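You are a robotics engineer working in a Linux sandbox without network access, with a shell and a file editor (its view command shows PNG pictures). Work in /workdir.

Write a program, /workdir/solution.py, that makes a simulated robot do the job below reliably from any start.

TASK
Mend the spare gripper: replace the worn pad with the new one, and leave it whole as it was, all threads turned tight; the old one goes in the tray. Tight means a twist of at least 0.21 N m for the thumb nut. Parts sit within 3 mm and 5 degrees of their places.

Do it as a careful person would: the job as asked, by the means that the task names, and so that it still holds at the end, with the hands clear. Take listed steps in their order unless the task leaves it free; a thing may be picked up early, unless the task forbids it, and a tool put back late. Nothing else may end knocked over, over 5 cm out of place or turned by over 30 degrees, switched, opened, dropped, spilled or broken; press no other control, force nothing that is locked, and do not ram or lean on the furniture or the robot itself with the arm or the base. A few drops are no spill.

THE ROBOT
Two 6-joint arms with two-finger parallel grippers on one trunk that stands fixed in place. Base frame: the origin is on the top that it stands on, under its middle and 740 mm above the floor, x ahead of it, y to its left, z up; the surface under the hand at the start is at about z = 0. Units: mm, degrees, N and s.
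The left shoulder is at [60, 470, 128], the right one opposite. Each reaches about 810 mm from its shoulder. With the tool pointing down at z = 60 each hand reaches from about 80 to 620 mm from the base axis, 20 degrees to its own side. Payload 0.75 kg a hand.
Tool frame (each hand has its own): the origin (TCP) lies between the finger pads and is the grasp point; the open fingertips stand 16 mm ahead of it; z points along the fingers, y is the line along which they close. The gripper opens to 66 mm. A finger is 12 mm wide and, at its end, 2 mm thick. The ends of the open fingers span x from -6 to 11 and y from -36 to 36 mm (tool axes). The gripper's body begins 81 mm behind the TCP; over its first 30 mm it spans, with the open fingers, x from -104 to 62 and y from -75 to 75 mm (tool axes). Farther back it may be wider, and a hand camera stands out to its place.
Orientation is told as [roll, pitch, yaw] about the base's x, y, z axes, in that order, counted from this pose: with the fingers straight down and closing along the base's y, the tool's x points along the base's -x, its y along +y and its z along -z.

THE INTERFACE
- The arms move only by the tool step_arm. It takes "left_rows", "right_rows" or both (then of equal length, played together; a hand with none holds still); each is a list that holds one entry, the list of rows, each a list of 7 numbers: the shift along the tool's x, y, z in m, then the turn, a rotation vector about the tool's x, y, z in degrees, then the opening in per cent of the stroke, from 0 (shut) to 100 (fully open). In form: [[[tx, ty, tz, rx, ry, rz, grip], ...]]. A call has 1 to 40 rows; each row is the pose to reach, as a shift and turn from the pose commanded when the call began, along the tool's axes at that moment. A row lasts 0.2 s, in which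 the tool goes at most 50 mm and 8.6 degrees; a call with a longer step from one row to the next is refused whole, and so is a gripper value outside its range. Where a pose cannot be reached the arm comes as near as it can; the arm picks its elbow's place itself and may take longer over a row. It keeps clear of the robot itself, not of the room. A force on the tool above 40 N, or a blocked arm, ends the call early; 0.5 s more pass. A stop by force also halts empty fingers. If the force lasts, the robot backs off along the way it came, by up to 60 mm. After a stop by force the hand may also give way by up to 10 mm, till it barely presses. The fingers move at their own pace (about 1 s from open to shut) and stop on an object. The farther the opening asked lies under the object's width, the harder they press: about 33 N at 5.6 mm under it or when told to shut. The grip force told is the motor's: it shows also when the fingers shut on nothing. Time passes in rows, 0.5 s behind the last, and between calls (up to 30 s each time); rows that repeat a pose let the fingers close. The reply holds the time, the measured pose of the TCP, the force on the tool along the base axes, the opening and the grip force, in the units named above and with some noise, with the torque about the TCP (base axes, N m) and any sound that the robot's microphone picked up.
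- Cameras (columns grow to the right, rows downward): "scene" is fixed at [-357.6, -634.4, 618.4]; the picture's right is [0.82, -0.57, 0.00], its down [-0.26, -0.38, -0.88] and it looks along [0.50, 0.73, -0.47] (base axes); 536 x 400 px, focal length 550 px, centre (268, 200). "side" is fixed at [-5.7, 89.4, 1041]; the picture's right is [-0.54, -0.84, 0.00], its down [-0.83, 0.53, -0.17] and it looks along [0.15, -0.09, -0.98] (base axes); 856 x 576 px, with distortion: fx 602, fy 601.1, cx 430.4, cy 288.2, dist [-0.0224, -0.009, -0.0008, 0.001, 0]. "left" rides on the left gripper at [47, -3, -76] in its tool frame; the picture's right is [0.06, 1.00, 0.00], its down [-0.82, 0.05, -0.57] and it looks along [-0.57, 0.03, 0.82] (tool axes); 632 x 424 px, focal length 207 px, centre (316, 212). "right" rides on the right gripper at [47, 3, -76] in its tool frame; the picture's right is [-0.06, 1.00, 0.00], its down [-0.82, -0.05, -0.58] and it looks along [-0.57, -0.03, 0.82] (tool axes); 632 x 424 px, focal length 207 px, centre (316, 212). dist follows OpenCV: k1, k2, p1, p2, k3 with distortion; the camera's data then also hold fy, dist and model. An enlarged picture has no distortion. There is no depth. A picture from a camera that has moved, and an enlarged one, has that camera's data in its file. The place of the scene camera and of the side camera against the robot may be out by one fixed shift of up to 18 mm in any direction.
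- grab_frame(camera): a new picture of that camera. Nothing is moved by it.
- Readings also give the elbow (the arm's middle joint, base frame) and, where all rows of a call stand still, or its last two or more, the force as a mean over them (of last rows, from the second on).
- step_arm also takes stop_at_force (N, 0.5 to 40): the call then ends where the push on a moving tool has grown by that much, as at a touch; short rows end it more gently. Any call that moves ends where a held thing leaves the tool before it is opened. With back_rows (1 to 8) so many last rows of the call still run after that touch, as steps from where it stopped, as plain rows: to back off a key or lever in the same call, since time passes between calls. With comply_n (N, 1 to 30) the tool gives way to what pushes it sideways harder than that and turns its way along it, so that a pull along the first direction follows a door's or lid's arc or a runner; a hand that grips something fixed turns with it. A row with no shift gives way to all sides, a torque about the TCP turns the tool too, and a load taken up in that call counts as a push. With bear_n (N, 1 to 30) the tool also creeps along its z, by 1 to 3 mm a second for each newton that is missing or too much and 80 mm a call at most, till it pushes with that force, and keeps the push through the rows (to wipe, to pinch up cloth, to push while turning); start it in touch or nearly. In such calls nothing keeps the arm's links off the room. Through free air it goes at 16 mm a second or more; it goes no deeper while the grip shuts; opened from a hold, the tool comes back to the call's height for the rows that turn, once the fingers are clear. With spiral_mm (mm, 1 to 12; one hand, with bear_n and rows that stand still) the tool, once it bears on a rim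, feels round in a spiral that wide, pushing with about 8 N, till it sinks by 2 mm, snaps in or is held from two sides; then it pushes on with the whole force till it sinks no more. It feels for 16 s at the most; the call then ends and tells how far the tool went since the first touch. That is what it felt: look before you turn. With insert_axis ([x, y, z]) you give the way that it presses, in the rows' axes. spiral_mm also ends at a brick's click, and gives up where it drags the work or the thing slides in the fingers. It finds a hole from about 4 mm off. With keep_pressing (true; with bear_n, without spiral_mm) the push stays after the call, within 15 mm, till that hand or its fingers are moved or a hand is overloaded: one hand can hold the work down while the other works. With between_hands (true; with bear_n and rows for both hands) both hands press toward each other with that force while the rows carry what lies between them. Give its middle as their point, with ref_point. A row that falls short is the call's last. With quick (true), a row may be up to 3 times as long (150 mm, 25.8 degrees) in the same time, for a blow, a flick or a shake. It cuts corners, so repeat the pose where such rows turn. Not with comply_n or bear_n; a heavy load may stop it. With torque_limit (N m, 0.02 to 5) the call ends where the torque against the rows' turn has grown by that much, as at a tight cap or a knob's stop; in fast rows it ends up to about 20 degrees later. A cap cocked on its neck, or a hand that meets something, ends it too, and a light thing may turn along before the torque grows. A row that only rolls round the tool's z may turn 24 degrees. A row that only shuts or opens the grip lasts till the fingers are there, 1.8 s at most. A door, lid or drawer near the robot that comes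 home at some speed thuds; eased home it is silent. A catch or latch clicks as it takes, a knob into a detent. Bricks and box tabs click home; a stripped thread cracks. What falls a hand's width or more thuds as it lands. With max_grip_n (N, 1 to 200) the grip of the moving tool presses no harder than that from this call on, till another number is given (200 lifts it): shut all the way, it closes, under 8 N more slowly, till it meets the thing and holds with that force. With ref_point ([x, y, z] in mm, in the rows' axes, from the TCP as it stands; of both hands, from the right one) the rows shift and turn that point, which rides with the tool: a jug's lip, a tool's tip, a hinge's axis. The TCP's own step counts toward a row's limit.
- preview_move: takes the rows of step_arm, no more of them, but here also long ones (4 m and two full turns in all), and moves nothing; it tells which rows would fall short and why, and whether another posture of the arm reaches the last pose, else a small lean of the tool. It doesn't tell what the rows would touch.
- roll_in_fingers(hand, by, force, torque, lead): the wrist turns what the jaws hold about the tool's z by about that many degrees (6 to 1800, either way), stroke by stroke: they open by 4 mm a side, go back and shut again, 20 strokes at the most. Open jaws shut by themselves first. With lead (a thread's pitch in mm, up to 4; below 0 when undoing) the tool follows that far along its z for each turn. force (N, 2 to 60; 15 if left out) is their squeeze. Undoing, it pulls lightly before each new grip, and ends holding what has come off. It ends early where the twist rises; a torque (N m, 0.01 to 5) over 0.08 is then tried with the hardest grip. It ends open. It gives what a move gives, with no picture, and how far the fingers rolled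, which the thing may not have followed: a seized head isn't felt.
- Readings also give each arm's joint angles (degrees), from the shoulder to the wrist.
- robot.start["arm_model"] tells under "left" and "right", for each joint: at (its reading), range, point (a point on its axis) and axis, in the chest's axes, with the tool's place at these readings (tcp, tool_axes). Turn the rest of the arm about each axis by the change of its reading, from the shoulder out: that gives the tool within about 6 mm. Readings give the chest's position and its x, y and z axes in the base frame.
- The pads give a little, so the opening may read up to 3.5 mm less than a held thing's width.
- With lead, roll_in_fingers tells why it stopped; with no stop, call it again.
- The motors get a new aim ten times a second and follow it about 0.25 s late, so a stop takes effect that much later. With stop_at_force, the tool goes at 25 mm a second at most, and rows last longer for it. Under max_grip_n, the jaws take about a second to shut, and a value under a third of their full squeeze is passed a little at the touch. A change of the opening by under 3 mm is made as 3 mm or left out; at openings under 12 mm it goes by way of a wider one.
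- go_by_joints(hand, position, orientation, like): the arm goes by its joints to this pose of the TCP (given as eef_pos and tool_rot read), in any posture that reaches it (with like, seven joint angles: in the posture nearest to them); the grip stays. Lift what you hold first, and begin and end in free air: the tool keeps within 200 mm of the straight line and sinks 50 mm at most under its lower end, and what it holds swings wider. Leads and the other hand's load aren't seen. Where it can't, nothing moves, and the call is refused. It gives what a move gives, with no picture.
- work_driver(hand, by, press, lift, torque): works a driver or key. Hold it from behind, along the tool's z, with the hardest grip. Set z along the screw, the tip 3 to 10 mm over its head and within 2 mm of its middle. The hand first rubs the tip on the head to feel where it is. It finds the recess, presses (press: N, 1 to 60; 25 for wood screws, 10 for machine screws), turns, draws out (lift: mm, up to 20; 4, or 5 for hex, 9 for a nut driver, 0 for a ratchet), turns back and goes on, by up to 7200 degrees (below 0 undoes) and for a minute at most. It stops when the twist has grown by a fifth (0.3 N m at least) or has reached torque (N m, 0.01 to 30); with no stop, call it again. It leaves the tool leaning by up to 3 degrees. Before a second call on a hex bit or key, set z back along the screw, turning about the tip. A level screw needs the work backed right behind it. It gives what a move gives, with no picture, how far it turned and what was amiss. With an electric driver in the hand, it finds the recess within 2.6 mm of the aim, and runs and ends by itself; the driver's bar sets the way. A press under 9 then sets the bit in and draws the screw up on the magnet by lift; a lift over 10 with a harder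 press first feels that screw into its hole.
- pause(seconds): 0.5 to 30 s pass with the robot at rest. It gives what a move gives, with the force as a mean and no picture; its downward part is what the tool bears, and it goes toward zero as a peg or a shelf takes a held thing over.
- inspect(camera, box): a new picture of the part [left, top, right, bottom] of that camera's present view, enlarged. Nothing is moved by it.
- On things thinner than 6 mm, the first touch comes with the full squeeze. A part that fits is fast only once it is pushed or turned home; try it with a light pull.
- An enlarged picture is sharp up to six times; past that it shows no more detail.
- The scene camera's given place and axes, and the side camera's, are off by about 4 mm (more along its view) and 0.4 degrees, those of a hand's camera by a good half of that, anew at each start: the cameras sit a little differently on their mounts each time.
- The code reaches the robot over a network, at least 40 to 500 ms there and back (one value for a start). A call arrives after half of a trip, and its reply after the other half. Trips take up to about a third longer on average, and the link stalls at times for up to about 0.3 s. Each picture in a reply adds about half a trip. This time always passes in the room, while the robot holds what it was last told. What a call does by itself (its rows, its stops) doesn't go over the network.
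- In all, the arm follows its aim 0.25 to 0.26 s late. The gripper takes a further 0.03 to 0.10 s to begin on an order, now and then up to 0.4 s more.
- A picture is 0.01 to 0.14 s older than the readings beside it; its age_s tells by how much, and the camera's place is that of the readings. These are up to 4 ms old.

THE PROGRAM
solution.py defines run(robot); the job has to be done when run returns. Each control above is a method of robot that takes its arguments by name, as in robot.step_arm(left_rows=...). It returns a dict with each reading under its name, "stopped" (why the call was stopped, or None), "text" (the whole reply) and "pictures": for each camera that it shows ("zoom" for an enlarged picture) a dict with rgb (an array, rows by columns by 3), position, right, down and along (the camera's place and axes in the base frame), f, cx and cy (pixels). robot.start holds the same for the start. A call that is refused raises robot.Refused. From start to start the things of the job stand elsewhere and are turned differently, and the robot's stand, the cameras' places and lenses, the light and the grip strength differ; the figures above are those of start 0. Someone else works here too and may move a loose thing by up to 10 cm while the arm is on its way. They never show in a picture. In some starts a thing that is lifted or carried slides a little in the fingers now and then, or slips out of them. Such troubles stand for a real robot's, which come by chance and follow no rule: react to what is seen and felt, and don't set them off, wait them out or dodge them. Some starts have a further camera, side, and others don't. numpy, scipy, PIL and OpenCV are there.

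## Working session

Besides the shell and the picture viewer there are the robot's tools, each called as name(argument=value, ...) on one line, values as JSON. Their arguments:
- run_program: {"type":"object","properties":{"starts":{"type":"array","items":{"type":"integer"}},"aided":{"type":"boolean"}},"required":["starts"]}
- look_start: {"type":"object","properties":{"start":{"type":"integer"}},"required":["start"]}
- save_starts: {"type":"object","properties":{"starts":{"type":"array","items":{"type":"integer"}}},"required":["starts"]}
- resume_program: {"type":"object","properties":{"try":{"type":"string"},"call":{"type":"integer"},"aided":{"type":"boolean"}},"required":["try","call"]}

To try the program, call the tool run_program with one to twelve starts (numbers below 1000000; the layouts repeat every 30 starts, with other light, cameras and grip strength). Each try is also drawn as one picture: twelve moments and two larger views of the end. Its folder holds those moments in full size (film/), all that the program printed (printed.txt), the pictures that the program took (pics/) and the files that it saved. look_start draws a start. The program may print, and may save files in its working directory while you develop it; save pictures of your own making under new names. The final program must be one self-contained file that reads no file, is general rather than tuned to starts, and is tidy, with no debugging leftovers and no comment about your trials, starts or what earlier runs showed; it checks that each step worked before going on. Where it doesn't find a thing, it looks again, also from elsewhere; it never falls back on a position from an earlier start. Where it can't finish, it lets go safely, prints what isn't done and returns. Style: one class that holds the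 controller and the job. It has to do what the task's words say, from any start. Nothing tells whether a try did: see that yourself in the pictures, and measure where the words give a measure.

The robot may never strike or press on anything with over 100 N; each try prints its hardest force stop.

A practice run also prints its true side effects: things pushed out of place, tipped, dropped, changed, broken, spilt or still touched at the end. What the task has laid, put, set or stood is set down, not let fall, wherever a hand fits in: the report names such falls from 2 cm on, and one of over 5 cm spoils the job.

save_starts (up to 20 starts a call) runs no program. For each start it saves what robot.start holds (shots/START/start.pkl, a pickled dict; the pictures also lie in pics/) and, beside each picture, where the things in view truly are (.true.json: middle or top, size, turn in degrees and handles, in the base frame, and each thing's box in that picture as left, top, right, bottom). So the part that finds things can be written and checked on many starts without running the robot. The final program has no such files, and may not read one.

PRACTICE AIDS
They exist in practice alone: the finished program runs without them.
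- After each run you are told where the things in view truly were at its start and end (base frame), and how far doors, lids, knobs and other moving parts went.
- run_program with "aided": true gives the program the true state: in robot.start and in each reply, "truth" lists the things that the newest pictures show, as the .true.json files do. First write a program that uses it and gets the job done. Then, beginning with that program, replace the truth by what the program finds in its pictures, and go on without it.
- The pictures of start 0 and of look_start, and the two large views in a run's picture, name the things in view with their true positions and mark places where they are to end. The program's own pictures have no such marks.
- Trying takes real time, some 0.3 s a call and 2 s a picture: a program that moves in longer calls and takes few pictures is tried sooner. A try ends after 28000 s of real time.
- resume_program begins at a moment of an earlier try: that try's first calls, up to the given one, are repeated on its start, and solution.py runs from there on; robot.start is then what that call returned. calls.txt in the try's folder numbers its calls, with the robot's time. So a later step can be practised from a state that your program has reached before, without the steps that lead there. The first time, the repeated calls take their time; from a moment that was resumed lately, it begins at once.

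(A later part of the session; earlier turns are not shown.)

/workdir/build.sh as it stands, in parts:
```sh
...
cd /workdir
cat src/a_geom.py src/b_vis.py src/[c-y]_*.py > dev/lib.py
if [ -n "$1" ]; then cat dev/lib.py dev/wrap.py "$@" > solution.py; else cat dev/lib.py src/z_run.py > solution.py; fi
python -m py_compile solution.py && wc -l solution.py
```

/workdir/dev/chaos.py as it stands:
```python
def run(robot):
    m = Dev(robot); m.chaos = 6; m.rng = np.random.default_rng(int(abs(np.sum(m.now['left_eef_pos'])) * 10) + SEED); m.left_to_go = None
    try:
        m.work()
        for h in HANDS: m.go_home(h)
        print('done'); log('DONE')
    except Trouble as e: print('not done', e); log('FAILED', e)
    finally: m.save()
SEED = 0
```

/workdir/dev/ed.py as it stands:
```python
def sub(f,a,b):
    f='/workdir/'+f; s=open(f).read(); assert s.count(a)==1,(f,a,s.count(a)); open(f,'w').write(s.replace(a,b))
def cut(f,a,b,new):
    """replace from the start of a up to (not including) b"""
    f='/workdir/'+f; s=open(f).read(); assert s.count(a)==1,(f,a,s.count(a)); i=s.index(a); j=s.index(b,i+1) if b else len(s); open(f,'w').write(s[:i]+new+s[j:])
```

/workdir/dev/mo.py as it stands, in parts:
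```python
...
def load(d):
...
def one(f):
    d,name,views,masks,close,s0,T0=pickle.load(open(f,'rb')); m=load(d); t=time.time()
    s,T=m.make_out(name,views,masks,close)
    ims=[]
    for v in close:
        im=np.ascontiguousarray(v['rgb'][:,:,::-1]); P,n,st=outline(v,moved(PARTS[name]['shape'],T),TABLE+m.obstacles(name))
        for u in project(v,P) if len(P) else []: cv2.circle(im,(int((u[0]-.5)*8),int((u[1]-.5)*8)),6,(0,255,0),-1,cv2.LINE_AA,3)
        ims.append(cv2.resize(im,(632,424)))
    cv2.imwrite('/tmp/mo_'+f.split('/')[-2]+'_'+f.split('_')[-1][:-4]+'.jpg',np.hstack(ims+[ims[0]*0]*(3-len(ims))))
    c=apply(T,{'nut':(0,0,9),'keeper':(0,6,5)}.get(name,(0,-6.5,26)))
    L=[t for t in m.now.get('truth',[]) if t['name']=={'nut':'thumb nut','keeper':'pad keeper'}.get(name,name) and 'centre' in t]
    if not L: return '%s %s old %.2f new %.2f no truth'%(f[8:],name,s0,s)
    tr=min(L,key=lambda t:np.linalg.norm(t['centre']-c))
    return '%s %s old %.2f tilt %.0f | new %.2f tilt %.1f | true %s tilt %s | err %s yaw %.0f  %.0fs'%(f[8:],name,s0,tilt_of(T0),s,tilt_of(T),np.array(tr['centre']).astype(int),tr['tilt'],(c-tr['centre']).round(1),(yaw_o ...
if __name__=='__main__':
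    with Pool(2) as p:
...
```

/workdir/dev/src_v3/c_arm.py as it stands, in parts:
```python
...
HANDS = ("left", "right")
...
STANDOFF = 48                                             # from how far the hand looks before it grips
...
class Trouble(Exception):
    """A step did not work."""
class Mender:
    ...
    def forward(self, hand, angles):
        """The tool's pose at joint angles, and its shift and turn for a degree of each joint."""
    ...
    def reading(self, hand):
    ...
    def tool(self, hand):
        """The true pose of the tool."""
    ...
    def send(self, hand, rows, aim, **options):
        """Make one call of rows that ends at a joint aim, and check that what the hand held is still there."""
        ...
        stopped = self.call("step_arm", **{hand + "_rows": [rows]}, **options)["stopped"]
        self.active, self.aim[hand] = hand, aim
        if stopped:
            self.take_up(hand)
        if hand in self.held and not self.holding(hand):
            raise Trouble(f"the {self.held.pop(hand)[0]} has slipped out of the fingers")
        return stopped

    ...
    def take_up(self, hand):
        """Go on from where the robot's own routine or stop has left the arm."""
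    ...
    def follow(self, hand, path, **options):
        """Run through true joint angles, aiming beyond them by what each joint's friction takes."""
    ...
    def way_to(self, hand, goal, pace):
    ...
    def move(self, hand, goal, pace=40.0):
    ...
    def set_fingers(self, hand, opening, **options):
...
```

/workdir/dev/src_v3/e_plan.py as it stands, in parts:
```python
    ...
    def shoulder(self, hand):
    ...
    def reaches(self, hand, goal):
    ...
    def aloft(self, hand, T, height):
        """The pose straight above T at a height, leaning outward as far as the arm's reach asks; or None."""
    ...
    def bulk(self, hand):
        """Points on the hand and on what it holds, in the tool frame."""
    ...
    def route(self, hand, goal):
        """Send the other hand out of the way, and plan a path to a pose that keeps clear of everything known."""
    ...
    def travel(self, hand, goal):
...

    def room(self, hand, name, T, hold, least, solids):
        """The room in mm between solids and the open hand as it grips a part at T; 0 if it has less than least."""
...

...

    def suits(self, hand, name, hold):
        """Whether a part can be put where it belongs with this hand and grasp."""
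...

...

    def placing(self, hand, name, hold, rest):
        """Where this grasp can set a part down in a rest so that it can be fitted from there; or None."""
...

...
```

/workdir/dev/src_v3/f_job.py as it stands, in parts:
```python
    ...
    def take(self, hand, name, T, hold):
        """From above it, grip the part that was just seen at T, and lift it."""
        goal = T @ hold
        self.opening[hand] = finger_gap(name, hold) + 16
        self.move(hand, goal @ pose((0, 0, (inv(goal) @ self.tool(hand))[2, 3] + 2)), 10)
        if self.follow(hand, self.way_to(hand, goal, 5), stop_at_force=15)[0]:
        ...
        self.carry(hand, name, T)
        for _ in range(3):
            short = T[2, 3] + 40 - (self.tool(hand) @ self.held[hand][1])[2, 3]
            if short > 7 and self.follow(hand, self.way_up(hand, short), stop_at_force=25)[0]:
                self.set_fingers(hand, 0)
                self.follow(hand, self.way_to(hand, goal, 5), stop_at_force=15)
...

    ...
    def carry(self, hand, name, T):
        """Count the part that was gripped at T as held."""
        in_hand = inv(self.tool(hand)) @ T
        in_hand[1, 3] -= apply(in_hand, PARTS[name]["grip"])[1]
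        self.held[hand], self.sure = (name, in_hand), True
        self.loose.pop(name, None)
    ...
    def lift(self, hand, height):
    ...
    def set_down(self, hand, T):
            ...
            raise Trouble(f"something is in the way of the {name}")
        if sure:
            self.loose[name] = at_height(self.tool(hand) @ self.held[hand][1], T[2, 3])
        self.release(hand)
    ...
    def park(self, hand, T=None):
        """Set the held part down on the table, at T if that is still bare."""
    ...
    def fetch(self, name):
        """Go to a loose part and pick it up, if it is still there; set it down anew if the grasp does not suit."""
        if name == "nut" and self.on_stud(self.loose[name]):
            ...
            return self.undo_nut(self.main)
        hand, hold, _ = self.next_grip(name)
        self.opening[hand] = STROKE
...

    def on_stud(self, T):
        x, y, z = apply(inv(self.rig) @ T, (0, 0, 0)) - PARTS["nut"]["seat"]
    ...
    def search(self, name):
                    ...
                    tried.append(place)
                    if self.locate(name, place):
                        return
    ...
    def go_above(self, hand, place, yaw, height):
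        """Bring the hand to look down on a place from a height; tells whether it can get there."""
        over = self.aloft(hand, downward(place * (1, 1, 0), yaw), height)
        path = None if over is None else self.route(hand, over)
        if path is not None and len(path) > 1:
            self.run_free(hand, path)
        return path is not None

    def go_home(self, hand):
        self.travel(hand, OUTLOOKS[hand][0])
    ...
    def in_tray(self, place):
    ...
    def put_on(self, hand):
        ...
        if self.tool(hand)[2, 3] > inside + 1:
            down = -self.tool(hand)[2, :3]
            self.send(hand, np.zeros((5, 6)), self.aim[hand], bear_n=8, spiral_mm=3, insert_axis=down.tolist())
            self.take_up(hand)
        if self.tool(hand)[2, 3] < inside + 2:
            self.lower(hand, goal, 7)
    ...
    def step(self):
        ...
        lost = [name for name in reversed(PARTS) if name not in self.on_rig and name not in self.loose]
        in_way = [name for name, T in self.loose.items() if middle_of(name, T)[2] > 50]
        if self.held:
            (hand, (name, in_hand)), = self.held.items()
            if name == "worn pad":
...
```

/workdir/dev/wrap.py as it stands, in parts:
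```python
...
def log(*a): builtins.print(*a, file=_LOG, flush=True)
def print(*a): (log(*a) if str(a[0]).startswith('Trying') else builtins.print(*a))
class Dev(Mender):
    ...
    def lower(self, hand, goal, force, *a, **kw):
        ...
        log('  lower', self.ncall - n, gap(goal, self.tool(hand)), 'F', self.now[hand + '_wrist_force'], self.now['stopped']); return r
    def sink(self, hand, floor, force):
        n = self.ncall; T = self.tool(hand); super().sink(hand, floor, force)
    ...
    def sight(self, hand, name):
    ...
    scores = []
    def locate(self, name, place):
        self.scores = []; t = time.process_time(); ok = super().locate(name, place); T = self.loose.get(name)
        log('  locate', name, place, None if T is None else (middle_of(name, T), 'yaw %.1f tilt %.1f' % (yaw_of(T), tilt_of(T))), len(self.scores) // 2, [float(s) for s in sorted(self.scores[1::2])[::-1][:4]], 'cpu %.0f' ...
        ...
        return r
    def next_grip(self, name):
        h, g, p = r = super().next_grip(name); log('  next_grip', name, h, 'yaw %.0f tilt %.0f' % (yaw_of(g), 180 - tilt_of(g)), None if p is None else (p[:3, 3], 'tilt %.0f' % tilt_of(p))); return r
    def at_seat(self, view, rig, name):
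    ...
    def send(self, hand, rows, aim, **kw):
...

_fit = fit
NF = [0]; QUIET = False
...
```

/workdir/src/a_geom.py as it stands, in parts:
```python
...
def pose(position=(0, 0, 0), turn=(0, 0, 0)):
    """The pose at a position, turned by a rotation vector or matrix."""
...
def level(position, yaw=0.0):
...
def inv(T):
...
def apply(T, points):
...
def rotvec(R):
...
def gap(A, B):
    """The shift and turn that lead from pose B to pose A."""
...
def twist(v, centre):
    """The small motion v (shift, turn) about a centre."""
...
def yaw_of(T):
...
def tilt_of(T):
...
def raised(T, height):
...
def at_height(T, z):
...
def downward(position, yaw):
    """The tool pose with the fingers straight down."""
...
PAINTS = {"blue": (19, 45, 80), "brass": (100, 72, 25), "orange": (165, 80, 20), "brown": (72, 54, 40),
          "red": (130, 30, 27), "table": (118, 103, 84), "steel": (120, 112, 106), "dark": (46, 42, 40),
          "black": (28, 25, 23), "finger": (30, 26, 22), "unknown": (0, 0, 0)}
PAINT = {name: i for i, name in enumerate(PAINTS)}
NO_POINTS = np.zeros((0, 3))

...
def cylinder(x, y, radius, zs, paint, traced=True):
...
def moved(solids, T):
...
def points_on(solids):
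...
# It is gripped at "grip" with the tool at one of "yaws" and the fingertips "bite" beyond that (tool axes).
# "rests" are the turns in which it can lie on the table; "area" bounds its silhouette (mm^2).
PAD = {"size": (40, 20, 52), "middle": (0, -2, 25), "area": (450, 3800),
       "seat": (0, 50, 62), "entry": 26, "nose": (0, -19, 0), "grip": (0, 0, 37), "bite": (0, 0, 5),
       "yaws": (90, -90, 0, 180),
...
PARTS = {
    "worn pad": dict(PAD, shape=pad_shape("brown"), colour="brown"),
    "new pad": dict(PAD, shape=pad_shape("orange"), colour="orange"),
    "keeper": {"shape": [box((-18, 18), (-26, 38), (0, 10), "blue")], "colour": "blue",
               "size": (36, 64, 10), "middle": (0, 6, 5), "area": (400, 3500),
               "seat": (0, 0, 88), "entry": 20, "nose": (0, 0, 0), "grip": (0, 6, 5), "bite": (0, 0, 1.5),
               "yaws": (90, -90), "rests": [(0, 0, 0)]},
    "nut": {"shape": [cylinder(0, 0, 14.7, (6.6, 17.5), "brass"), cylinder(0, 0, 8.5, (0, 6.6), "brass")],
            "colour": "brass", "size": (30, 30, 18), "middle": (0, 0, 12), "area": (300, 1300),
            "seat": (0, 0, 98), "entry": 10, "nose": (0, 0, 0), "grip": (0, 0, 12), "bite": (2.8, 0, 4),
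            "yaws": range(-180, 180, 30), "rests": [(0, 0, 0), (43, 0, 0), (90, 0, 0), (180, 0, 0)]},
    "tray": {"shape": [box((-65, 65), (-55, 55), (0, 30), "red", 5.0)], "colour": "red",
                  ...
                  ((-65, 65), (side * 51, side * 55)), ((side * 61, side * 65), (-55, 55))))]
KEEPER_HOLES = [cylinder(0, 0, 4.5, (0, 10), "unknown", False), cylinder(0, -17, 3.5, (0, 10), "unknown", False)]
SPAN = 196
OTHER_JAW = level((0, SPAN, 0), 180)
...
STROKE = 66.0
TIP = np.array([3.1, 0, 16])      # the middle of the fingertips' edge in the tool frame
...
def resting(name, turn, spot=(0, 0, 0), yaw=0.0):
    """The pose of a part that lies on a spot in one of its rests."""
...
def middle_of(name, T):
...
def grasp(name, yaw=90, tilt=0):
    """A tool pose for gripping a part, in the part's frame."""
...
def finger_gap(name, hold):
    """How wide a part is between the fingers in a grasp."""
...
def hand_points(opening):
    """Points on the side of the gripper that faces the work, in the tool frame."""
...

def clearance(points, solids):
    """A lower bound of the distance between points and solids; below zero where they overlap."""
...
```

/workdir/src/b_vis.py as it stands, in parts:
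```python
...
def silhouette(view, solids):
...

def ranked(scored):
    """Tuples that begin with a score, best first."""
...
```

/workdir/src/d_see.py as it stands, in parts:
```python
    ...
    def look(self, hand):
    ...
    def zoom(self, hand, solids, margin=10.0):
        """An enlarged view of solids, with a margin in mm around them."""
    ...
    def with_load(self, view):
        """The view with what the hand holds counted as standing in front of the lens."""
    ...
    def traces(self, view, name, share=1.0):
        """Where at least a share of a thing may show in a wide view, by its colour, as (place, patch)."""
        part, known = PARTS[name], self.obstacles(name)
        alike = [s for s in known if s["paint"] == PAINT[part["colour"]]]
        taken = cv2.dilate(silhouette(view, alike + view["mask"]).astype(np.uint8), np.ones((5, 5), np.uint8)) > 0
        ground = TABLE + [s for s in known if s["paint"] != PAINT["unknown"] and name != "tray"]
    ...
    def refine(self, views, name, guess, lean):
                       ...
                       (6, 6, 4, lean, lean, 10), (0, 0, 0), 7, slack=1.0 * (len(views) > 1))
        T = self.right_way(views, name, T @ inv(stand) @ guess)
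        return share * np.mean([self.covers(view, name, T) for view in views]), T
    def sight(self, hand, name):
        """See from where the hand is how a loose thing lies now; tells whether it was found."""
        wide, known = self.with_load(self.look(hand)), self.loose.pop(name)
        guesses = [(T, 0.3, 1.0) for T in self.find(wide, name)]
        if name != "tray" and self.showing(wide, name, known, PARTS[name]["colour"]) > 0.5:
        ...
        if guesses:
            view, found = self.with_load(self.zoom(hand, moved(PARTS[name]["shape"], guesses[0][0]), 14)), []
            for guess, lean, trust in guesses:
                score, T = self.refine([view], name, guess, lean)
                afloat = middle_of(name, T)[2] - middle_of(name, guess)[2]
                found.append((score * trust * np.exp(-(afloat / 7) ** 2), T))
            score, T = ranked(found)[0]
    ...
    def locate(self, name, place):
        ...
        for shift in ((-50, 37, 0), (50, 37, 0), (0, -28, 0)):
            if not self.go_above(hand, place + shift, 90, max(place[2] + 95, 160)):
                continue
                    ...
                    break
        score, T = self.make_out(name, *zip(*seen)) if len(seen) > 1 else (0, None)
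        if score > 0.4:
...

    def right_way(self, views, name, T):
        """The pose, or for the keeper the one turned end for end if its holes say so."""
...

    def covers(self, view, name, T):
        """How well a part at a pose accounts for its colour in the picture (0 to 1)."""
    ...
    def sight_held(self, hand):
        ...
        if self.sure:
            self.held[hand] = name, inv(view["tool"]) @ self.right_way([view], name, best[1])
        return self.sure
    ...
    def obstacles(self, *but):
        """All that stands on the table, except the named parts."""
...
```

View /tmp/m.png

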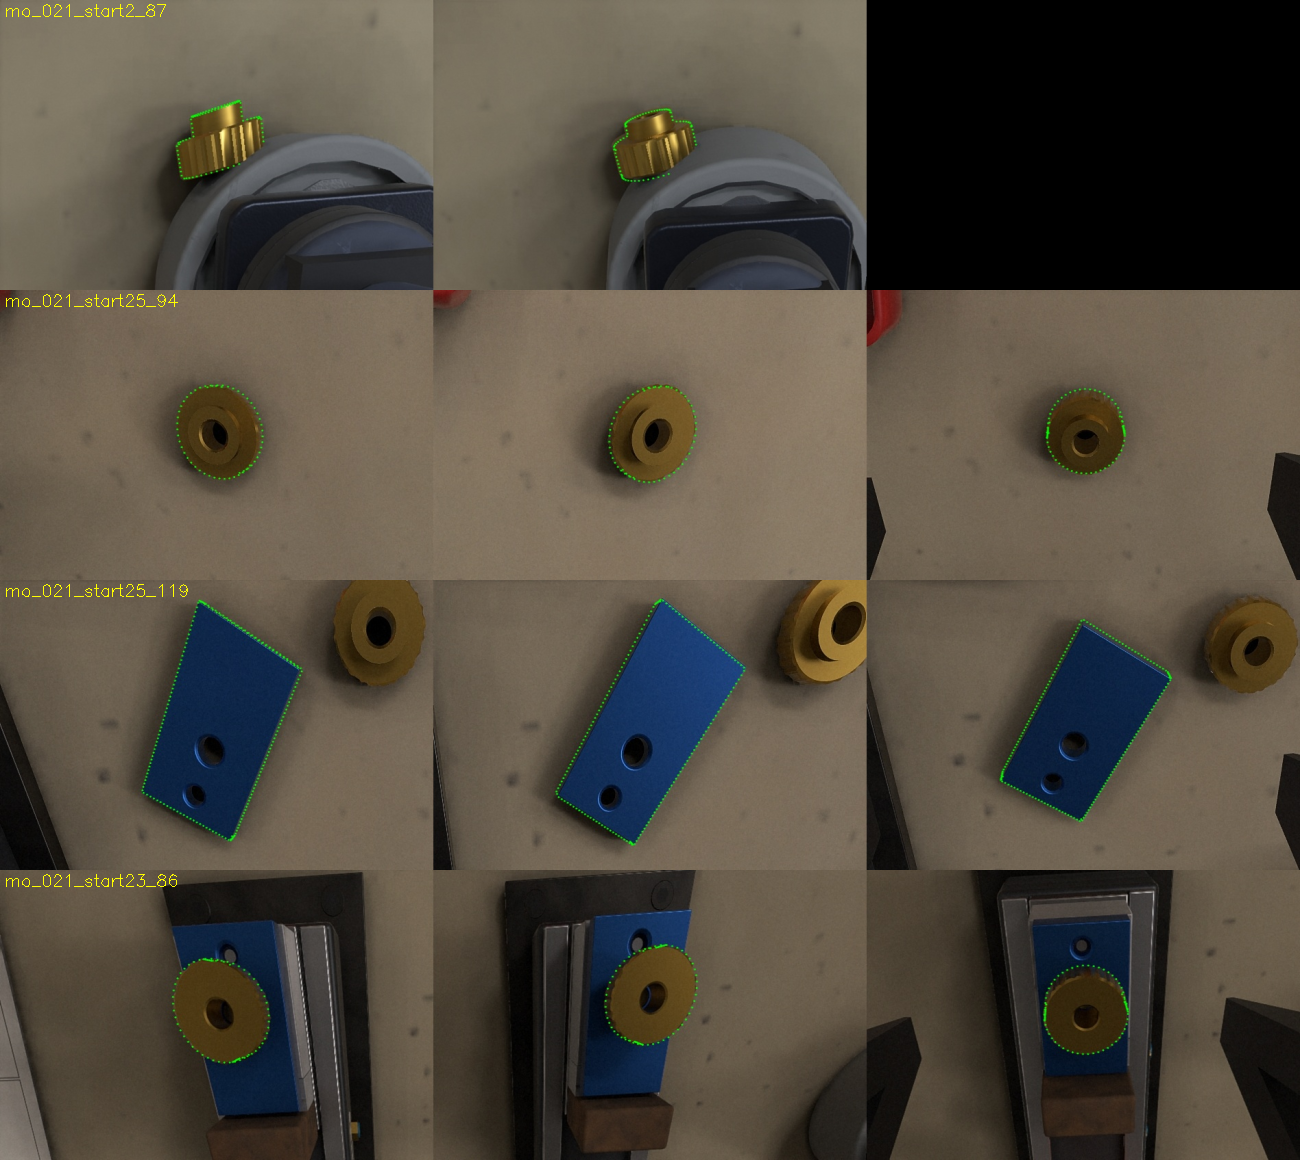

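```bash
cd /workdir/dev; python - <<'E'
from ed import *
# ---------------- holes
sub('src/a_geom.py','''"yaws": (90, -90), "rests": [(0, 0, 0)]},''','''"yaws": (90, -90), "rests": [(0, 0, 0)], "holes": [(0, 4.5), (-17, 3.5)], "twin": (0, 0, 180)},''')
sub('src/a_geom.py','''"rests": [(0, 0, 0), (43, 0, 0), (90, 0, 0), (180, 0, 0)]},''','''"rests": [(0, 0, 0), (43, 0, 0), (90, 0, 0), (180, 0, 0)],
            "holes": [(0, 4.5)], "twin": (180, 0, 0)},''')
sub('src/a_geom.py','''"size": (30, 30, 18)''','''"size": (30, 30, 17.5)''')
sub('src/a_geom.py','''KEEPER_HOLES = [cylinder(0, 0, 4.5, (0, 10), "unknown", False), cylinder(0, -17, 3.5, (0, 10), "unknown", False)]
''','')
sub('src/a_geom.py','''# "rests" are the turns in which it can lie on the table; "area" bounds its silhouette (mm^2).
''','''# "rests" are the turns in which it can lie on the table; "area" bounds its silhouette (mm^2).
# Turned by "twin" about its middle it has the same outline, and only its "holes" (y, radius) tell the two apart.
''')
cut('src/d_see.py','    def right_way(','    def covers(','')
sub('src/b_vis.py','''def ranked(scored):''','''def holes_show(view, name, T):
    """How much the picture differs from a part's colour where the part, at a pose, has its holes."""
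    part, free = PARTS[name], ~silhouette(view, view["mask"])
    eye = apply(inv(T), view["pose"][:3, 3]) - part["middle"]
    z = part["size"][2] * (eye[2] > 0)
    mouths = [cylinder(0, y, radius, (z - 0.1, z), "unknown", False) for y, radius in part["holes"]]
    holes, body = (silhouette(view, moved(solids, T)) & free for solids in (mouths, part["shape"]))
    if abs(eye[2]) < 0.7 * np.linalg.norm(eye) or not (holes.any() and body.any()):
        return 0.0
    tone = np.log(view["rgb"] + 10.0)
    return np.abs(tone[holes] - np.median(tone[body], axis=0)).mean()


def right_way(views, name, T):
    """A part's pose, or its twin if the holes say so."""
    if "twin" not in PARTS[name]:
        return T
    twin = T @ twist(np.r_[0, 0, 0, PARTS[name]["twin"]], np.array(PARTS[name]["middle"]))
    own, other = (sum(holes_show(view, name, at) for view in views) for at in (T, twin))
    return twin if other > 1.1 * own else T


def ranked(scored):''')
sub('src/d_see.py','T = self.right_way(views,','T = right_way(views,')
sub('src/d_see.py','@ self.right_way([view]','@ right_way([view]')
sub('src/d_see.py','''                afloat = middle_of(name, T)[2] - middle_of(name, guess)[2]
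''','''                afloat = points_on(moved(shape, T))[:, 2].min() - points_on(moved(shape, guess))[:, 2].min()
''')
sub('src/d_see.py','''        wide, known = self.with_load(self.look(hand)), self.loose.pop(name)
''','''        wide, known, shape = self.with_load(self.look(hand)), self.loose.pop(name), PARTS[name]["shape"]
''')
sub('src/d_see.py','moved(PARTS[name]["shape"], guesses[0][0]), 14)','moved(shape, guesses[0][0]), 14)')
sub('dev/wrap.py','''_fit = fit''','''_rw = right_way
def right_way(views, name, T):
    r = _rw(views, name, T)
    if 'twin' in PARTS[name] and not QUIET:
        twin = T @ twist(np.r_[0, 0, 0, PARTS[name]["twin"]], np.array(PARTS[name]["middle"]))
        log('  holes', name, '%.2f %.2f' % tuple(sum(holes_show(v, name, a) for v in views) for a in (T, twin)), 'tilt %.0f' % tilt_of(T), 'FLIP' if r is not T else '')
    return r
_fit = fit''')
sub('dev/mo.py',"    ims=[]\n","""    ims=[]; extra=''
    if 'twin' in PARTS[name]:
        twin = T @ twist(np.r_[0, 0, 0, PARTS[name]["twin"]], np.array(PARTS[name]["middle"])); extra=str(np.array([[holes_show(v,name,a) for v in close] for a in (T,twin)]).round(2).tolist())
""")
sub('dev/mo.py',"time.time()-t)\n","time.time()-t)+' '+extra\n")
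E
cd ..; ./build.sh dev/chaos.py; cd dev;  OMP_NUM_THREADS=1 python mo.py ../runs/021_start2/mo_87.pkl ../runs/021_start25/mo_{94,393,119}.pkl ../runs/021_start27/mo_86.pkl ../runs/021_start23/mo_86.pkl ../runs/021_start26/mo_103.pkl ../runs/021_start28/mo_137.pkl $(ls -v ../runs/021_start25/mo_*.pkl | tail -n +6)
```

```text
1750 solution.py
021_start2/mo_87.pkl nut old 0.53 tilt 87 | new 0.63 tilt 89.9 | true [ 30 -50  15] tilt 87 | err [ 3.9 -0.9 -2.3] yaw -90  8s [[0.0, 0.0], [0.0, 0.0]]
021_start25/mo_94.pkl nut old 0.67 tilt 167 | new 0.68 tilt 180.0 | true [  84 -147    9] tilt 180 | err [-1.   2.   0.8] yaw -84  13s [[0.85, 1.04, 0.68], [0.85, 1.15, 0.61]]
021_start25/mo_393.pkl nut old 0.73 tilt 175 | new 0.69 tilt 180.0 | true [  78 -208    9] tilt 180 | err [1.2 1.1 0.9] yaw 62  13s [[0.84, 1.13, 0.7], [0.84, 1.14, 0.63]]
021_start25/mo_119.pkl keeper old 0.58 tilt 6 | new 0.64 tilt 0.1 | true [ 144 -122    5] tilt 0 | err [-0.4  2.3 -0.5] yaw -0  14s [[0.83, 1.2, 0.67], [0.05, 0.07, 0.06]]
021_start27/mo_86.pkl nut old 0.53 tilt 165 | new 0.68 tilt 180.0 | true [198 -66   9] tilt 180 | err [ 6.1 -3.8  1.2] yaw 15  13s [[0.89, 1.05, 0.69], [0.94, 1.11, 0.63]]
021_start23/mo_86.pkl nut old 0.57 tilt 14 | new 0.70 tilt 0.0 | true [220 -78 115] tilt 0 | err [-0.9  1.2 -0.1] yaw 126  13s [[0.82, 0.91, 0.63], [0.55, 0.6, 0.45]]
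021_start26/mo_103.pkl keeper old 0.55 tilt 4 | new 0.80 tilt 0.1 | true [269 -72  93] tilt 0 | err [-3.7 -1.3 -0.3] yaw -1  6s [[0.69, 0.59, 0.64], [0.04, 0.04, 0.1]]
021_start28/mo_137.pkl keeper old 0.55 tilt 5 | new 0.75 tilt 0.0 | true [ 180 -229    5] tilt 0 | err [-1.   4.4 -0.7] yaw -1  15s [[0.81, 1.1, 0.76], [0.04, 0.05, 0.04]]
021_start25/mo_442.pkl nut old 0.69 tilt 37 | new 0.78 tilt 40.6 | true [  79 -243   12] tilt 42 | err [2.2 1.4 1. ] yaw -57  5s [[0.0, 0.45, 0.0], [0.0, 0.2, 0.0]]
```

```bash
cd /workdir/dev; python - <<'E'
from ed import *
sub('src/b_vis.py','''    return np.abs(tone[holes] - np.median(tone[body], axis=0)).mean()''','''    return np.minimum(np.abs(tone[holes] - np.median(tone[body], axis=0)).mean(axis=1), 0.25).mean()''')
E
cd ..; ./build.sh dev/chaos.py; cd dev;  OMP_NUM_THREADS=1 python mo.py ../runs/021_start25/mo_{94,393,119,442}.pkl ../runs/021_start27/mo_86.pkl ../runs/021_start23/mo_86.pkl ../runs/021_start26/mo_103.pkl | cut -c1-24,120-; cd ..;  python - <<'E'
import cv2,numpy as np
ims=[cv2.imread(f)[130:300] for f in ['/tmp/mo_021_start25_94.jpg','/tmp/mo_021_start27_86.jpg','/tmp/mo_021_start23_86.jpg']]
ims=[np.hstack([i[:,k*632+200:k*632+430] for k in range(3)]) for i in ims]
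cv2.imwrite('/tmp/m.png',cv2.resize(np.clip(np.vstack(ims)*1.5,0,255).astype(np.uint8),None,fx=1.6,fy=1.6,interpolation=cv2.INTER_CUBIC))
E
```

```text
1750 solution.py
021_start25/mo_94.pkl nu8] yaw -84  13s [[0.25, 0.24, 0.25], [0.23, 0.25, 0.2]]
021_start25/mo_393.pkl n yaw 62  13s [[0.25, 0.25, 0.25], [0.23, 0.24, 0.2]]
021_start25/mo_119.pkl k yaw -0  14s [[0.25, 0.25, 0.25], [0.05, 0.07, 0.06]]
021_start25/mo_442.pkl nw -57  4s [[0.0, 0.23, 0.0], [0.0, 0.12, 0.0]]
021_start27/mo_86.pkl nuyaw 15  12s [[0.24, 0.25, 0.24], [0.23, 0.24, 0.2]]
021_start23/mo_86.pkl nu26  12s [[0.24, 0.25, 0.24], [0.19, 0.2, 0.19]]
021_start26/mo_103.pkl kw -1  5s [[0.24, 0.25, 0.24], [0.04, 0.04, 0.08]]
```

View /tmp/m.png

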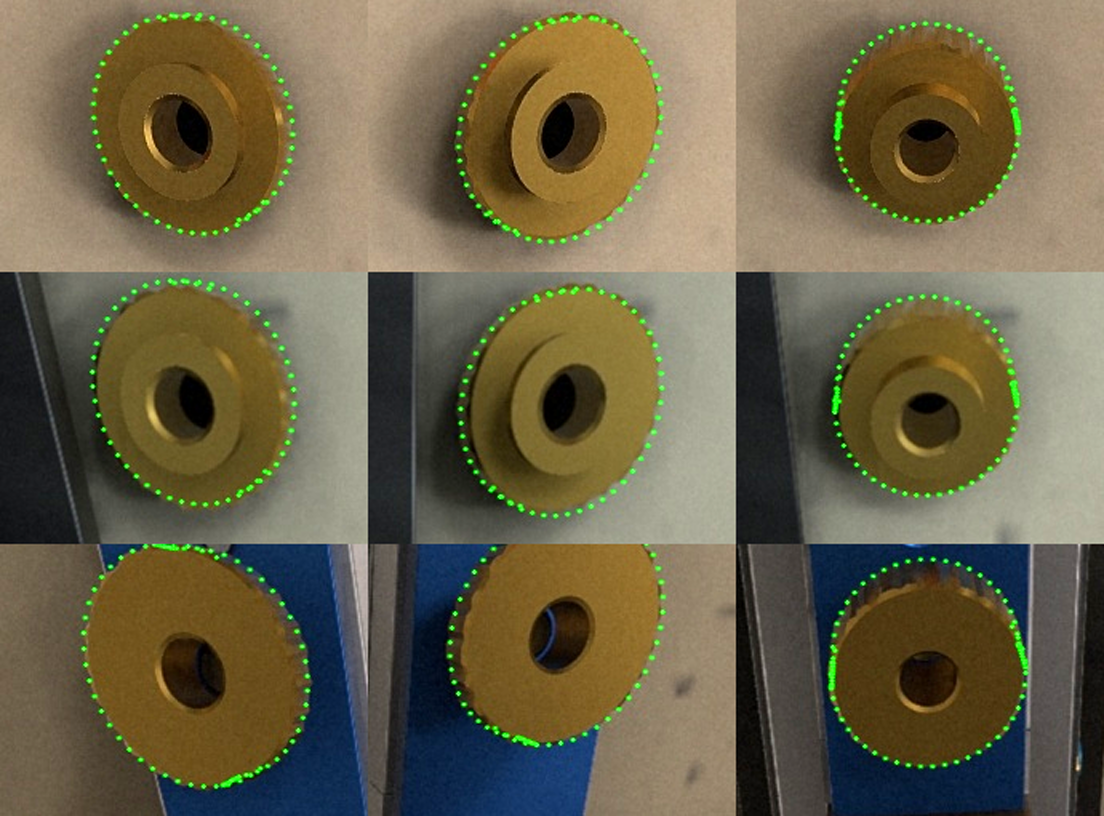

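```bash
cd /workdir/dev; python - <<'E'
from ed import *
sub('src/b_vis.py','''    return np.minimum(np.abs(tone[holes] - np.median(tone[body], axis=0)).mean(axis=1), 0.25).mean()''','''    return np.mean(np.abs(tone[holes] - np.median(tone[body], axis=0)).mean(axis=1) < 0.15)''')
sub('src/b_vis.py','''def holes_show(view, name, T):
    """How much the picture differs from a part's colour where the part, at a pose, has its holes."""''','''def holes_missed(view, name, T):
    """The share of a part's holes, at a pose, where the picture shows the part's plain face instead."""''')
sub('src/b_vis.py','''    own, other = (sum(holes_show(view, name, at) for view in views) for at in (T, twin))
    return twin if other > 1.1 * own else T''','''    own, other = (np.mean([holes_missed(view, name, at) for view in views]) for at in (T, twin))
    return twin if other < 0.7 * own - 0.02 else T''')
sub('src/a_geom.py','"holes": [(0, 4.5)], "twin": (180','"holes": [(0, 4.8)], "twin": (180')
E
sed -i 's/holes_show/holes_missed/' mo.py wrap.py; cd ..; ./build.sh dev/chaos.py; cd dev;  OMP_NUM_THREADS=1 python mo.py ../runs/021_start25/mo_{94,393,119,442}.pkl ../runs/021_start27/mo_86.pkl ../runs/021_start23/mo_86.pkl ../runs/021_start26/mo_103.pkl | cut -c1-24,120-
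```

```text
1750 solution.py
021_start25/mo_94.pkl nu9] yaw -83  13s [[0.02, 0.05, 0.03], [0.12, 0.07, 0.26]]
021_start25/mo_393.pkl n yaw 63  13s [[0.03, 0.03, 0.04], [0.15, 0.08, 0.26]]
021_start25/mo_119.pkl k yaw -0  13s [[0.0, 0.01, 0.02], [1.0, 0.94, 0.98]]
021_start25/mo_442.pkl nw -57  4s [[0.0, 0.14, 0.0], [0.0, 0.63, 0.0]]
021_start27/mo_86.pkl nuyaw 15  12s [[0.09, 0.06, 0.05], [0.16, 0.05, 0.28]]
021_start23/mo_86.pkl nu26  13s [[0.05, 0.04, 0.06], [0.32, 0.34, 0.32]]
021_start26/mo_103.pkl kw -1  6s [[0.03, 0.0, 0.03], [1.0, 1.0, 0.8]]
```

```bash
cd /workdir/dev; python - <<'E'
from ed import *
# ---------------- arm
sub('src/c_arm.py','''        self.active, self.aim[hand] = hand, aim
        if stopped:
            self.take_up(hand)
''','''        self.active, self.aim[hand] = hand, aim
        if not stopped and np.linalg.norm(gap(self.forward(hand, aim)[0], self.reading(hand))[:3]) > 28:
            stopped = "it did not get where it was sent"
        if stopped or "bear_n" in options:
            self.take_up(hand)
''')
sub('src/f_job.py','''            down = -self.tool(hand)[2, :3]
            self.send(hand, np.zeros((5, 6)), self.aim[hand], bear_n=8, spiral_mm=3, insert_axis=down.tolist())
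            self.take_up(hand)
''','''            self.send(hand, np.zeros((5, 6)), self.aim[hand], bear_n=8, spiral_mm=3, insert_axis=self.down(hand))
''')
sub('src/c_arm.py','''    def sink(self, hand''','''    def down(self, hand):
        """Straight down, in the tool's axes."""
        return (-self.tool(hand)[2, :3]).tolist()

    def sink(self, hand''')
# ---------------- geometry
sub('src/a_geom.py','''def clearance(points, solids):''','''def clears_table(goal, opening):
    """Whether the hand points down at a pose, and keeps off the table."""
    points = hand_points(opening)
    return goal[2, 2] < -0.6 and (apply(goal, points)[:, 2] > np.where(points[:, 2] < -20, 12, 1.5)).all()


def clearance(points, solids):''')
# ---------------- seeing
sub('src/d_see.py','''        alike = [s for s in known if s["paint"] == PAINT[part["colour"]]]
        taken''','''        alike = [s for s in known if s["paint"] in [PAINT[colour] for colour in LOOK_ALIKE[part["colour"]]]]
        taken''')
sub('src/a_geom.py','''NO_POINTS = ''','''LOOK_ALIKE = {**{name: [name] for name in PAINTS}, "brown": ["brown", "red", "orange", "brass"]}
NO_POINTS = ''')
cut('src/d_see.py','    def locate(','        score, T = self.make_out','''    def locate(self, hand, name, place):
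        """Look from three sides how a part lies at a place, on whatever it may be; tells whether it is there."""
        facing, seen, misses = yaw_of(self.tool(hand)), [], 0
        for turn, shift, height in itertools.product((0, 180, 90, -90), ((37, 50, 0), (37, -50, 0), (-28, 0, 0)), (160,)):
            over = apply(level(place, facing + turn), shift)
            if len(seen) < 3 and misses < 4 and self.go_above(hand, over, facing + turn, max(place[2] + 95, height)):
                view = self.look(hand)
                near = [trace for trace in self.traces(view, name, 0.25) if np.linalg.norm(trace[0] - place) < 70]
                misses += not near
                for spot, patch in near[:1]:
                    seen.append((view, patch, self.zoom(hand, [dict(corners=spot + [[-25], [25]])], 20)))
''')
sub('src/d_see.py','''        for turn, shift, height in itertools.product((0, 180, 90, -90), ((37, 50, 0), (37, -50, 0), (-28, 0, 0)), (160,)):
''','''        for turn, shift in itertools.product((0, 180, 90, -90), ((37, 50, 0), (37, -50, 0), (-28, 0, 0))):
''')
sub('src/d_see.py','max(place[2] + 95, height)','max(place[2] + 95, 160)')
sub('dev/wrap.py','''    def locate(self, name, place):
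        self.scores = []; t = time.process_time(); ok = super().locate(name, place)''','''    def locate(self, hand, name, place):
        self.scores = []; t = time.process_time(); ok = super().locate(hand, name, place)''')
# ---------------- planning
cut('src/e_plan.py','    def room(','    def suits(','''    def room(self, hand, name, T, hold, least, solids, spare=16):
        """The room in mm between solids and the open hand as it comes to grip a part at T; 0 if less than least."""
        goal, opening = T @ hold, finger_gap(name, hold) + spare
        if np.linalg.norm(goal[:3, 3] - self.shoulder(hand)) > 780 or not clears_table(goal, opening):
            return 0
        points = hand_points(opening)
        room = clearance(apply(goal, np.vstack([points, points - (0, 0, STANDOFF)])), solids)
        return room if room > least and all(self.reaches(hand, raised(goal, z)) for z in (0, 40)) else 0

    def widest(self, name, goal, *openings):
        """The first of some openings that leaves the hand at a pose clear of all but a part; else the last."""
        solids = self.obstacles(name)
        return next((wide for wide in openings if clearance(apply(goal, hand_points(wide)), solids) > 2), openings[-1])

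    def holds(self, name, T):
        """The grasps of a part at T that have the fingers level with each other, as (awkwardness, grasp)."""
        spin = np.degrees(np.arctan2(T[2, 1], T[2, 0])) if name == "nut" and abs(T[2, 2]) < 0.98 else 0
        found = []
        for yaw, tilt in itertools.product(PARTS[name]["yaws"], range(-180, 180, 15)):
            hold = grasp(name, yaw + spin, tilt)
            goal, lean = T @ hold, 180 - tilt_of(T @ hold)
            if abs(goal[2, 1]) < 0.3 and lean < 53:
                points = hand_points(finger_gap(name, hold) + 16)
                lowest = apply(goal, points[points[:, 2] > 0])[:, 2].min()
                hold = inv(T) @ raised(goal, np.clip(3 - lowest, 0, 4))
                if clearance(apply(hold, points), PARTS[name]["shape"]) > 1.5:
                    found.append((0.2 * lean + 0.2 * (40 - finger_gap(name, hold)) + 0.5 * (yaw != 90), hold))
        return sorted(found, key=lambda entry: entry[0])

    def grips(self, name, T, least, spare=16):
        """The ways to pick up a part at T, best first, as (hand, grasp)."""
        found, solids = [], self.obstacles(name)
        for hand, (awkward, hold) in itertools.product(HANDS, self.holds(name, T)):
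            room = self.room(hand, name, T, hold, least, solids, spare)
            if room:
                away = self.off_stand(hand, T @ hold)
                found.append((min(room, 14) - awkward + 3 * (away < 25) - away / 500, hand, hold))
        return [(hand, hold) for _, hand, hold in ranked(found)]

    def off_stand(self, hand, goal):
        """How far, in mm and degrees together, the hand is from where it looks before it goes to a pose."""
        return np.linalg.norm(gap(goal @ pose((0, 0, -STANDOFF)), self.tool(hand)))

''')
cut('src/e_plan.py','    def placing(',None,'''    def stances(self, name, hold):
        """The ways in which a grasp can set a part on the table, as (cost, rest it comes to, turn when let go)."""
        found, spins = [], np.array([90, -90]) - yaw_of(hold) if name == "nut" else [0]
        for rest, off, spin in itertools.product(PARTS[name]["rests"], (0, 10, -10, 20, -20), spins):
            rest = pose(turn=rest) @ level((0, 0, 0), spin)
            turn = rest @ pose(turn=off * hold[:3, 1])
            goal = resting(name, turn[:3, :3], (0, 0, 2)) @ hold
            if abs(goal[2, 1]) < 0.2 and clears_table(goal, finger_gap(name, hold) + 16):
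                found.append((round(tilt_of(rest)) + abs(off), rest[:3, :3], turn[:3, :3]))
        return sorted(found, key=lambda stance: stance[0])

    def onward(self, name, rest):
        """A few grasps that can take a part from a rest to its place, or at least to a more upright rest."""
        holds = (hold for _, hold in self.holds(name, resting(name, rest)) if (
            any(cost < tilt_of(rest) - 15 for cost, *_ in self.stances(name, hold)) if tilt_of(rest) > 1
            else self.suits(self.main, name, hold)))
        return list(itertools.islice(holds, 6))

    def placing(self, hand, name, hold, rest, turn):
        """Where a grasp can set a part down in a stance so that the work can go on from there; or None."""
        solids, wish = self.obstacles(name), apply(self.rig, (-110, -90, 0))
        wanted = self.onward(name, rest) if name != "worn pad" else []
        for radius, least in ((50, 25), (40, 12), (30, 5)):
            spots = [p for p in self.spots(name, radius) if np.linalg.norm(p - self.shoulder(hand)) < 660]
            for spot in sorted(spots, key=lambda p: np.linalg.norm(p - wish))[:60]:
                for yaw in np.array([90, 0, -90, 180, 45, -45, 135, -135]) - yaw_of(turn @ hold[:3, :3]):
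                    T, later = resting(name, turn, spot, yaw), resting(name, rest, spot, yaw)
                    if self.room(hand, name, raised(T, 2), hold, least, solids) and (not wanted or any(
                            self.room(self.main, name, later, other, least, solids) for other in wanted)):
                        return T
        return None

    def dragging(self, name, T):
        """How shut fingers on top of a part can draw it into the open, as (hand, their pose on it, its new pose)."""
        solids, shape, top = self.obstacles(name), moved(PARTS[name]["shape"], T), middle_of(name, T)
        roof = shape[0]["planes"][shape[0]["planes"][:, 2] > 0.01]
        top[2] = (-(roof[:, :2] @ top[:2] + roof[:, 3]) / roof[:, 2]).min()
        points, shifts = points_on(shape), [apply(level((0, 0, 0), yaw), (length, 0, 0))
                                            for yaw in range(0, 360, 15) for length in (35, 70)]
        least = min(clearance(points, solids), 4) - 2
        shifts = [shift for shift in shifts if top[0] + shift[0] > 0
                  and clearance(np.vstack([points + t * shift for t in (0.15, 0.4, 0.7, 1)]), solids) > least]
        goals = ranked((-abs(lean) - self.off_stand(hand, goal) / 10, hand, goal) for hand in HANDS
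                       for lean in (0, 15, -15, 30, -30, 45) for yaw in range(0, 360, 30)
                       for goal in [level(top, yaw) @ pose(turn=(0, 180 + lean, 0)) @ pose(-TIP)])
        for shift in sorted(shifts, key=lambda shift: -clearance(top[None] + shift, solids)):
            for _, hand, goal in goals:
                stops = (goal @ pose((0, 0, -STANDOFF)), goal, pose(shift / 2) @ goal, pose(shift) @ goal)
                if all(clears_table(at, 0) and clearance(apply(at, hand_points(0)), solids) > 4
                       and self.reaches(hand, at) for at in stops):
                    return hand, inv(T) @ goal, pose(shift) @ T
        return None

    def next_move(self, name):
        """How to go on with a loose part: whether to grip or drag it, the hand, its pose on the part, and where to.

        A part that is gripped has no such place if the grasp suits the place where it belongs.
        """
        T = self.loose[name]
        grips = self.grips(name, T, 4) or self.grips(name, T, 1.5, 8)
        for hand, hold in grips:
            if self.suits(hand, name, hold):
                return True, hand, hold, None
        options = [(*stance, hand, hold) for hand, hold in grips for stance in self.stances(name, hold)]
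        for _, rest, turn, hand, hold in sorted(options, key=lambda option: option[0])[:20]:
            place = self.placing(hand, name, hold, rest, turn)
            if place is not None:
                return True, hand, hold, place
        drag = self.dragging(name, T)
        if drag is None:
            del self.loose[name]
            raise Trouble(f"the {name} lies where neither hand can take it")
        return False, *drag
''')
# ---------------- handling
sub('src/f_job.py','''        self.opening[hand] = finger_gap(name, hold) + 16
        self.move(hand, goal @''','''        self.opening[hand] = self.widest(name, goal, *finger_gap(name, hold) + np.array([16, 12, 8]))
        self.move(hand, goal @''')
sub('src/f_job.py','''        """Count the part that was gripped at T as held."""
        in_hand = inv(self.tool(hand)) @ T
        in_hand[1, 3] -= apply(in_hand, PARTS[name]["grip"])[1]
''','''        """Count the part that was gripped at T as held; the fingers have centred it and set it square."""
        in_hand = inv(self.tool(hand)) @ T
        across, grip = in_hand[1, :3], apply(in_hand, PARTS[name]["grip"])
        across = across * ((1, 1, 0) if name == "nut" else np.abs(across) > 0.7)
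        in_hand = twist(np.r_[0, -grip[1], 0, np.degrees(np.cross(in_hand[:3, :3] @ across, (0, 1, 0)))], grip) @ in_hand
''')
sub('src/f_job.py','''        if sure:
            self.loose[name] = at_height''','''        if sure and (tilt_of(T) < 1 or name == "worn pad"):
            self.loose[name] = at_height''')
sub('src/f_job.py','''        for _ in range(3):
            for rest in PARTS[name]["rests"] + [rotvec(self.tool(hand) @ in_hand)]:
                T = self.placing(hand, name, inv(in_hand), rest) if T is None else T
''','''        as_held = (self.tool(hand) @ in_hand)[:3, :3]
        for _ in range(3):
            for _, rest, turn in self.stances(name, inv(in_hand))[:6] + [(0, as_held, as_held)]:
                T = self.placing(hand, name, inv(in_hand), rest, turn) if T is None else T
''')
cut('src/f_job.py','        hand, hold, _ = self.next_grip(name)','    def on_stud(','''        _, hand, hold, _ = self.next_move(name)
        stand = self.loose[name] @ hold @ pose((0, 0, -STANDOFF))
        self.opening[hand] = self.widest(name, stand, STROKE, 56, 46, 36, 24)
        self.travel(hand, stand)
        if not self.sight(hand, name):
            return
        T, (gripped, chosen, hold, place) = self.loose[name], self.next_move(name)
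        if chosen != hand or self.off_stand(hand, T @ hold) > 25:
            return
        if not gripped:
            return self.drag(hand, name, T @ hold, place @ hold)
        self.take(hand, name, T, hold)
        if place is not None:
            self.park(hand, place)

    def drag(self, hand, name, start, end):
        """Press the shut fingers on a part, and draw it along."""
        del self.loose[name]
        self.set_fingers(hand, 0)
        self.move(hand, start @ pose((0, 0, -12)), 8)
        self.lower(hand, start, 4)
        end = at_height(end, self.tool(hand)[2, 3])
        self.follow(hand, self.way_to(hand, end, 5), bear_n=5, insert_axis=self.down(hand))
        self.lift(hand, 45)

''')
sub('src/f_job.py','''        """Go to a loose part and pick it up, if it is still there; set it down anew if the grasp does not suit."""''',
'''        """Go to a loose part and, if it is still there, pick it up or bring it into a better position for that."""''')
sub('src/f_job.py','self.locate(name, place):','self.locate(hand, name, place):')
cut('src/f_job.py','        over = self.aloft(hand, downward(place','    def go_home(','''        over = self.aloft(hand, downward(place * (1, 1, 0), yaw), height)
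        clear = over is not None and clearance(apply(over, self.bulk(hand)), self.obstacles()) > 20
        path = self.route(hand, over) if clear else None
        return path is not None and not (len(path) > 1 and self.follow(hand, path)[0])

''')
sub('src/f_job.py','''        in_way = [name for name, T in self.loose.items() if middle_of(name, T)[2] > 50]
''','''        in_way = [name for name, T in self.loose.items() if middle_of(name, T)[2] > 50
                  or name not in ("tray", "worn pad") and self.in_tray(middle_of(name, T))]
''')
sub('dev/wrap.py','''    def next_grip(self, name):
        h, g, p = r = super().next_grip(name); log('  next_grip', name, h,''','''    def next_move(self, name):
        t = time.process_time(); gr, h, g, p = r = super().next_move(name); log('  next_grip', name, h, 'GRIP' if gr else 'DRAG', '%.0fs' % (time.process_time() - t),''')
E
cd ..; ./build.sh dev/chaos.py; cat > dev/p4.py <<'E'
from mo import *
import ast
def cp(run,tag):
    f=sorted(glob.glob('../runs/%s/cp_%s_*'%(run,tag)))[0]; return load(pickle.load(open(f,'rb')))
def chain(m,name,n=6):
    out=[]
    for k in range(n):
        t=time.time(); T=m.loose[name]
        try: gr,h,g,p=m.next_move(name)
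        except Trouble as e: out.append('FAIL'); break
        out.append('%s %s lean %.0f %s(%.0fs)'%('grip' if gr else 'DRAG',h[0],180-tilt_of(T@g),'' if p is None else '-> %s tilt %.0f lean %.0f '%(middle_of(name,p)[:2].round(),tilt_of(p),180-tilt_of(p@g)),time.time()-t))
        if p is None: break
        if gr:
            c=min(m.stances(name,g),key=lambda s:np.abs(s[2][2]-p[2,:3]).max()); p=resting(name,c[1],middle_of(name,p)*(1,1,0),yaw_of(p@g)-yaw_of(c[2]@g[:3,:3]))
        m.loose[name]=p
    return out
if __name__=='__main__':
    for run,f in (('021_start2','mo_87'),('021_start25','mo_94'),('021_start23','mo_166'),('021_start28','mo_137'),('021_start27','mo_86')):
        d,name,*_,T=pickle.load(open('../runs/%s/%s.pkl'%(run,f),'rb')); m=load(d); 
        if name=='nut' and tilt_of(T)>150: T=resting(name,(180,0,0),middle_of(name,T)*(1,1,0))
        if name=='keeper': T=resting(name,(0,0,0),middle_of(name,T)*(1,1,0),yaw_of(T))
        m.loose[name]=T
        if name=='nut': m.on_rig=['new pad','keeper']
        if name=='keeper': m.on_rig=['new pad']; m.loose.pop('new pad')
        print(run,name,middle_of(name,T),tilt_of(T).round(),*chain(m,name),sep=' | ')
E
cd dev; python p4.py
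```

```text
1830 solution.py
021_start2 | nut | [ 33.08 -48.25  13.95] | 87.0 | FAIL
021_start25 | nut | [  83.65 -145.15    5.5 ] | 180.0 | grip r lean 30 -> [ 100. -180.] tilt 100 lean 50 (1s) | grip r lean 30 -> [ 100. -180.] tilt 20 lean 40 (0s) | grip r lean 0 (1s)
021_start23 | worn pad | [110.22  15.84  12.51] | 91.0 | DRAG r lean 15 -> [92. 83.] tilt 91 lean 15 (0s) | grip l lean 29 -> [120. 140.] tilt 90 lean 30 (1s) | grip l lean 15 -> [120. 140.] tilt 90 lean 15 (1s) | grip l lean 15 -> [120. 140.] tilt 90 lean 15 (1s) | grip l lean 15 -> [120. 140.] tilt 90 lean 15 (1s) | grip l lean 15 -> [120. 140.] tilt 90 lean 15 (1s)
021_start28 | keeper | [ 179.66 -225.01    5.  ] | 0.0 | DRAG r lean 0 -> [ 180. -155.] tilt 0 lean 0 (0s) | grip r lean 15 (0s)
021_start27 | nut | [203.75 -69.81   5.5 ] | 180.0 | grip r lean 30 -> [ 300. -200.] tilt 100 lean 50 (1s) | grip r lean 15 -> [ 300. -200.] tilt 43 lean 32 (1s) | grip r lean 13 -> [ 260. -280.] tilt 0 lean 30 (1s) | grip r lean 0 (1s)
```

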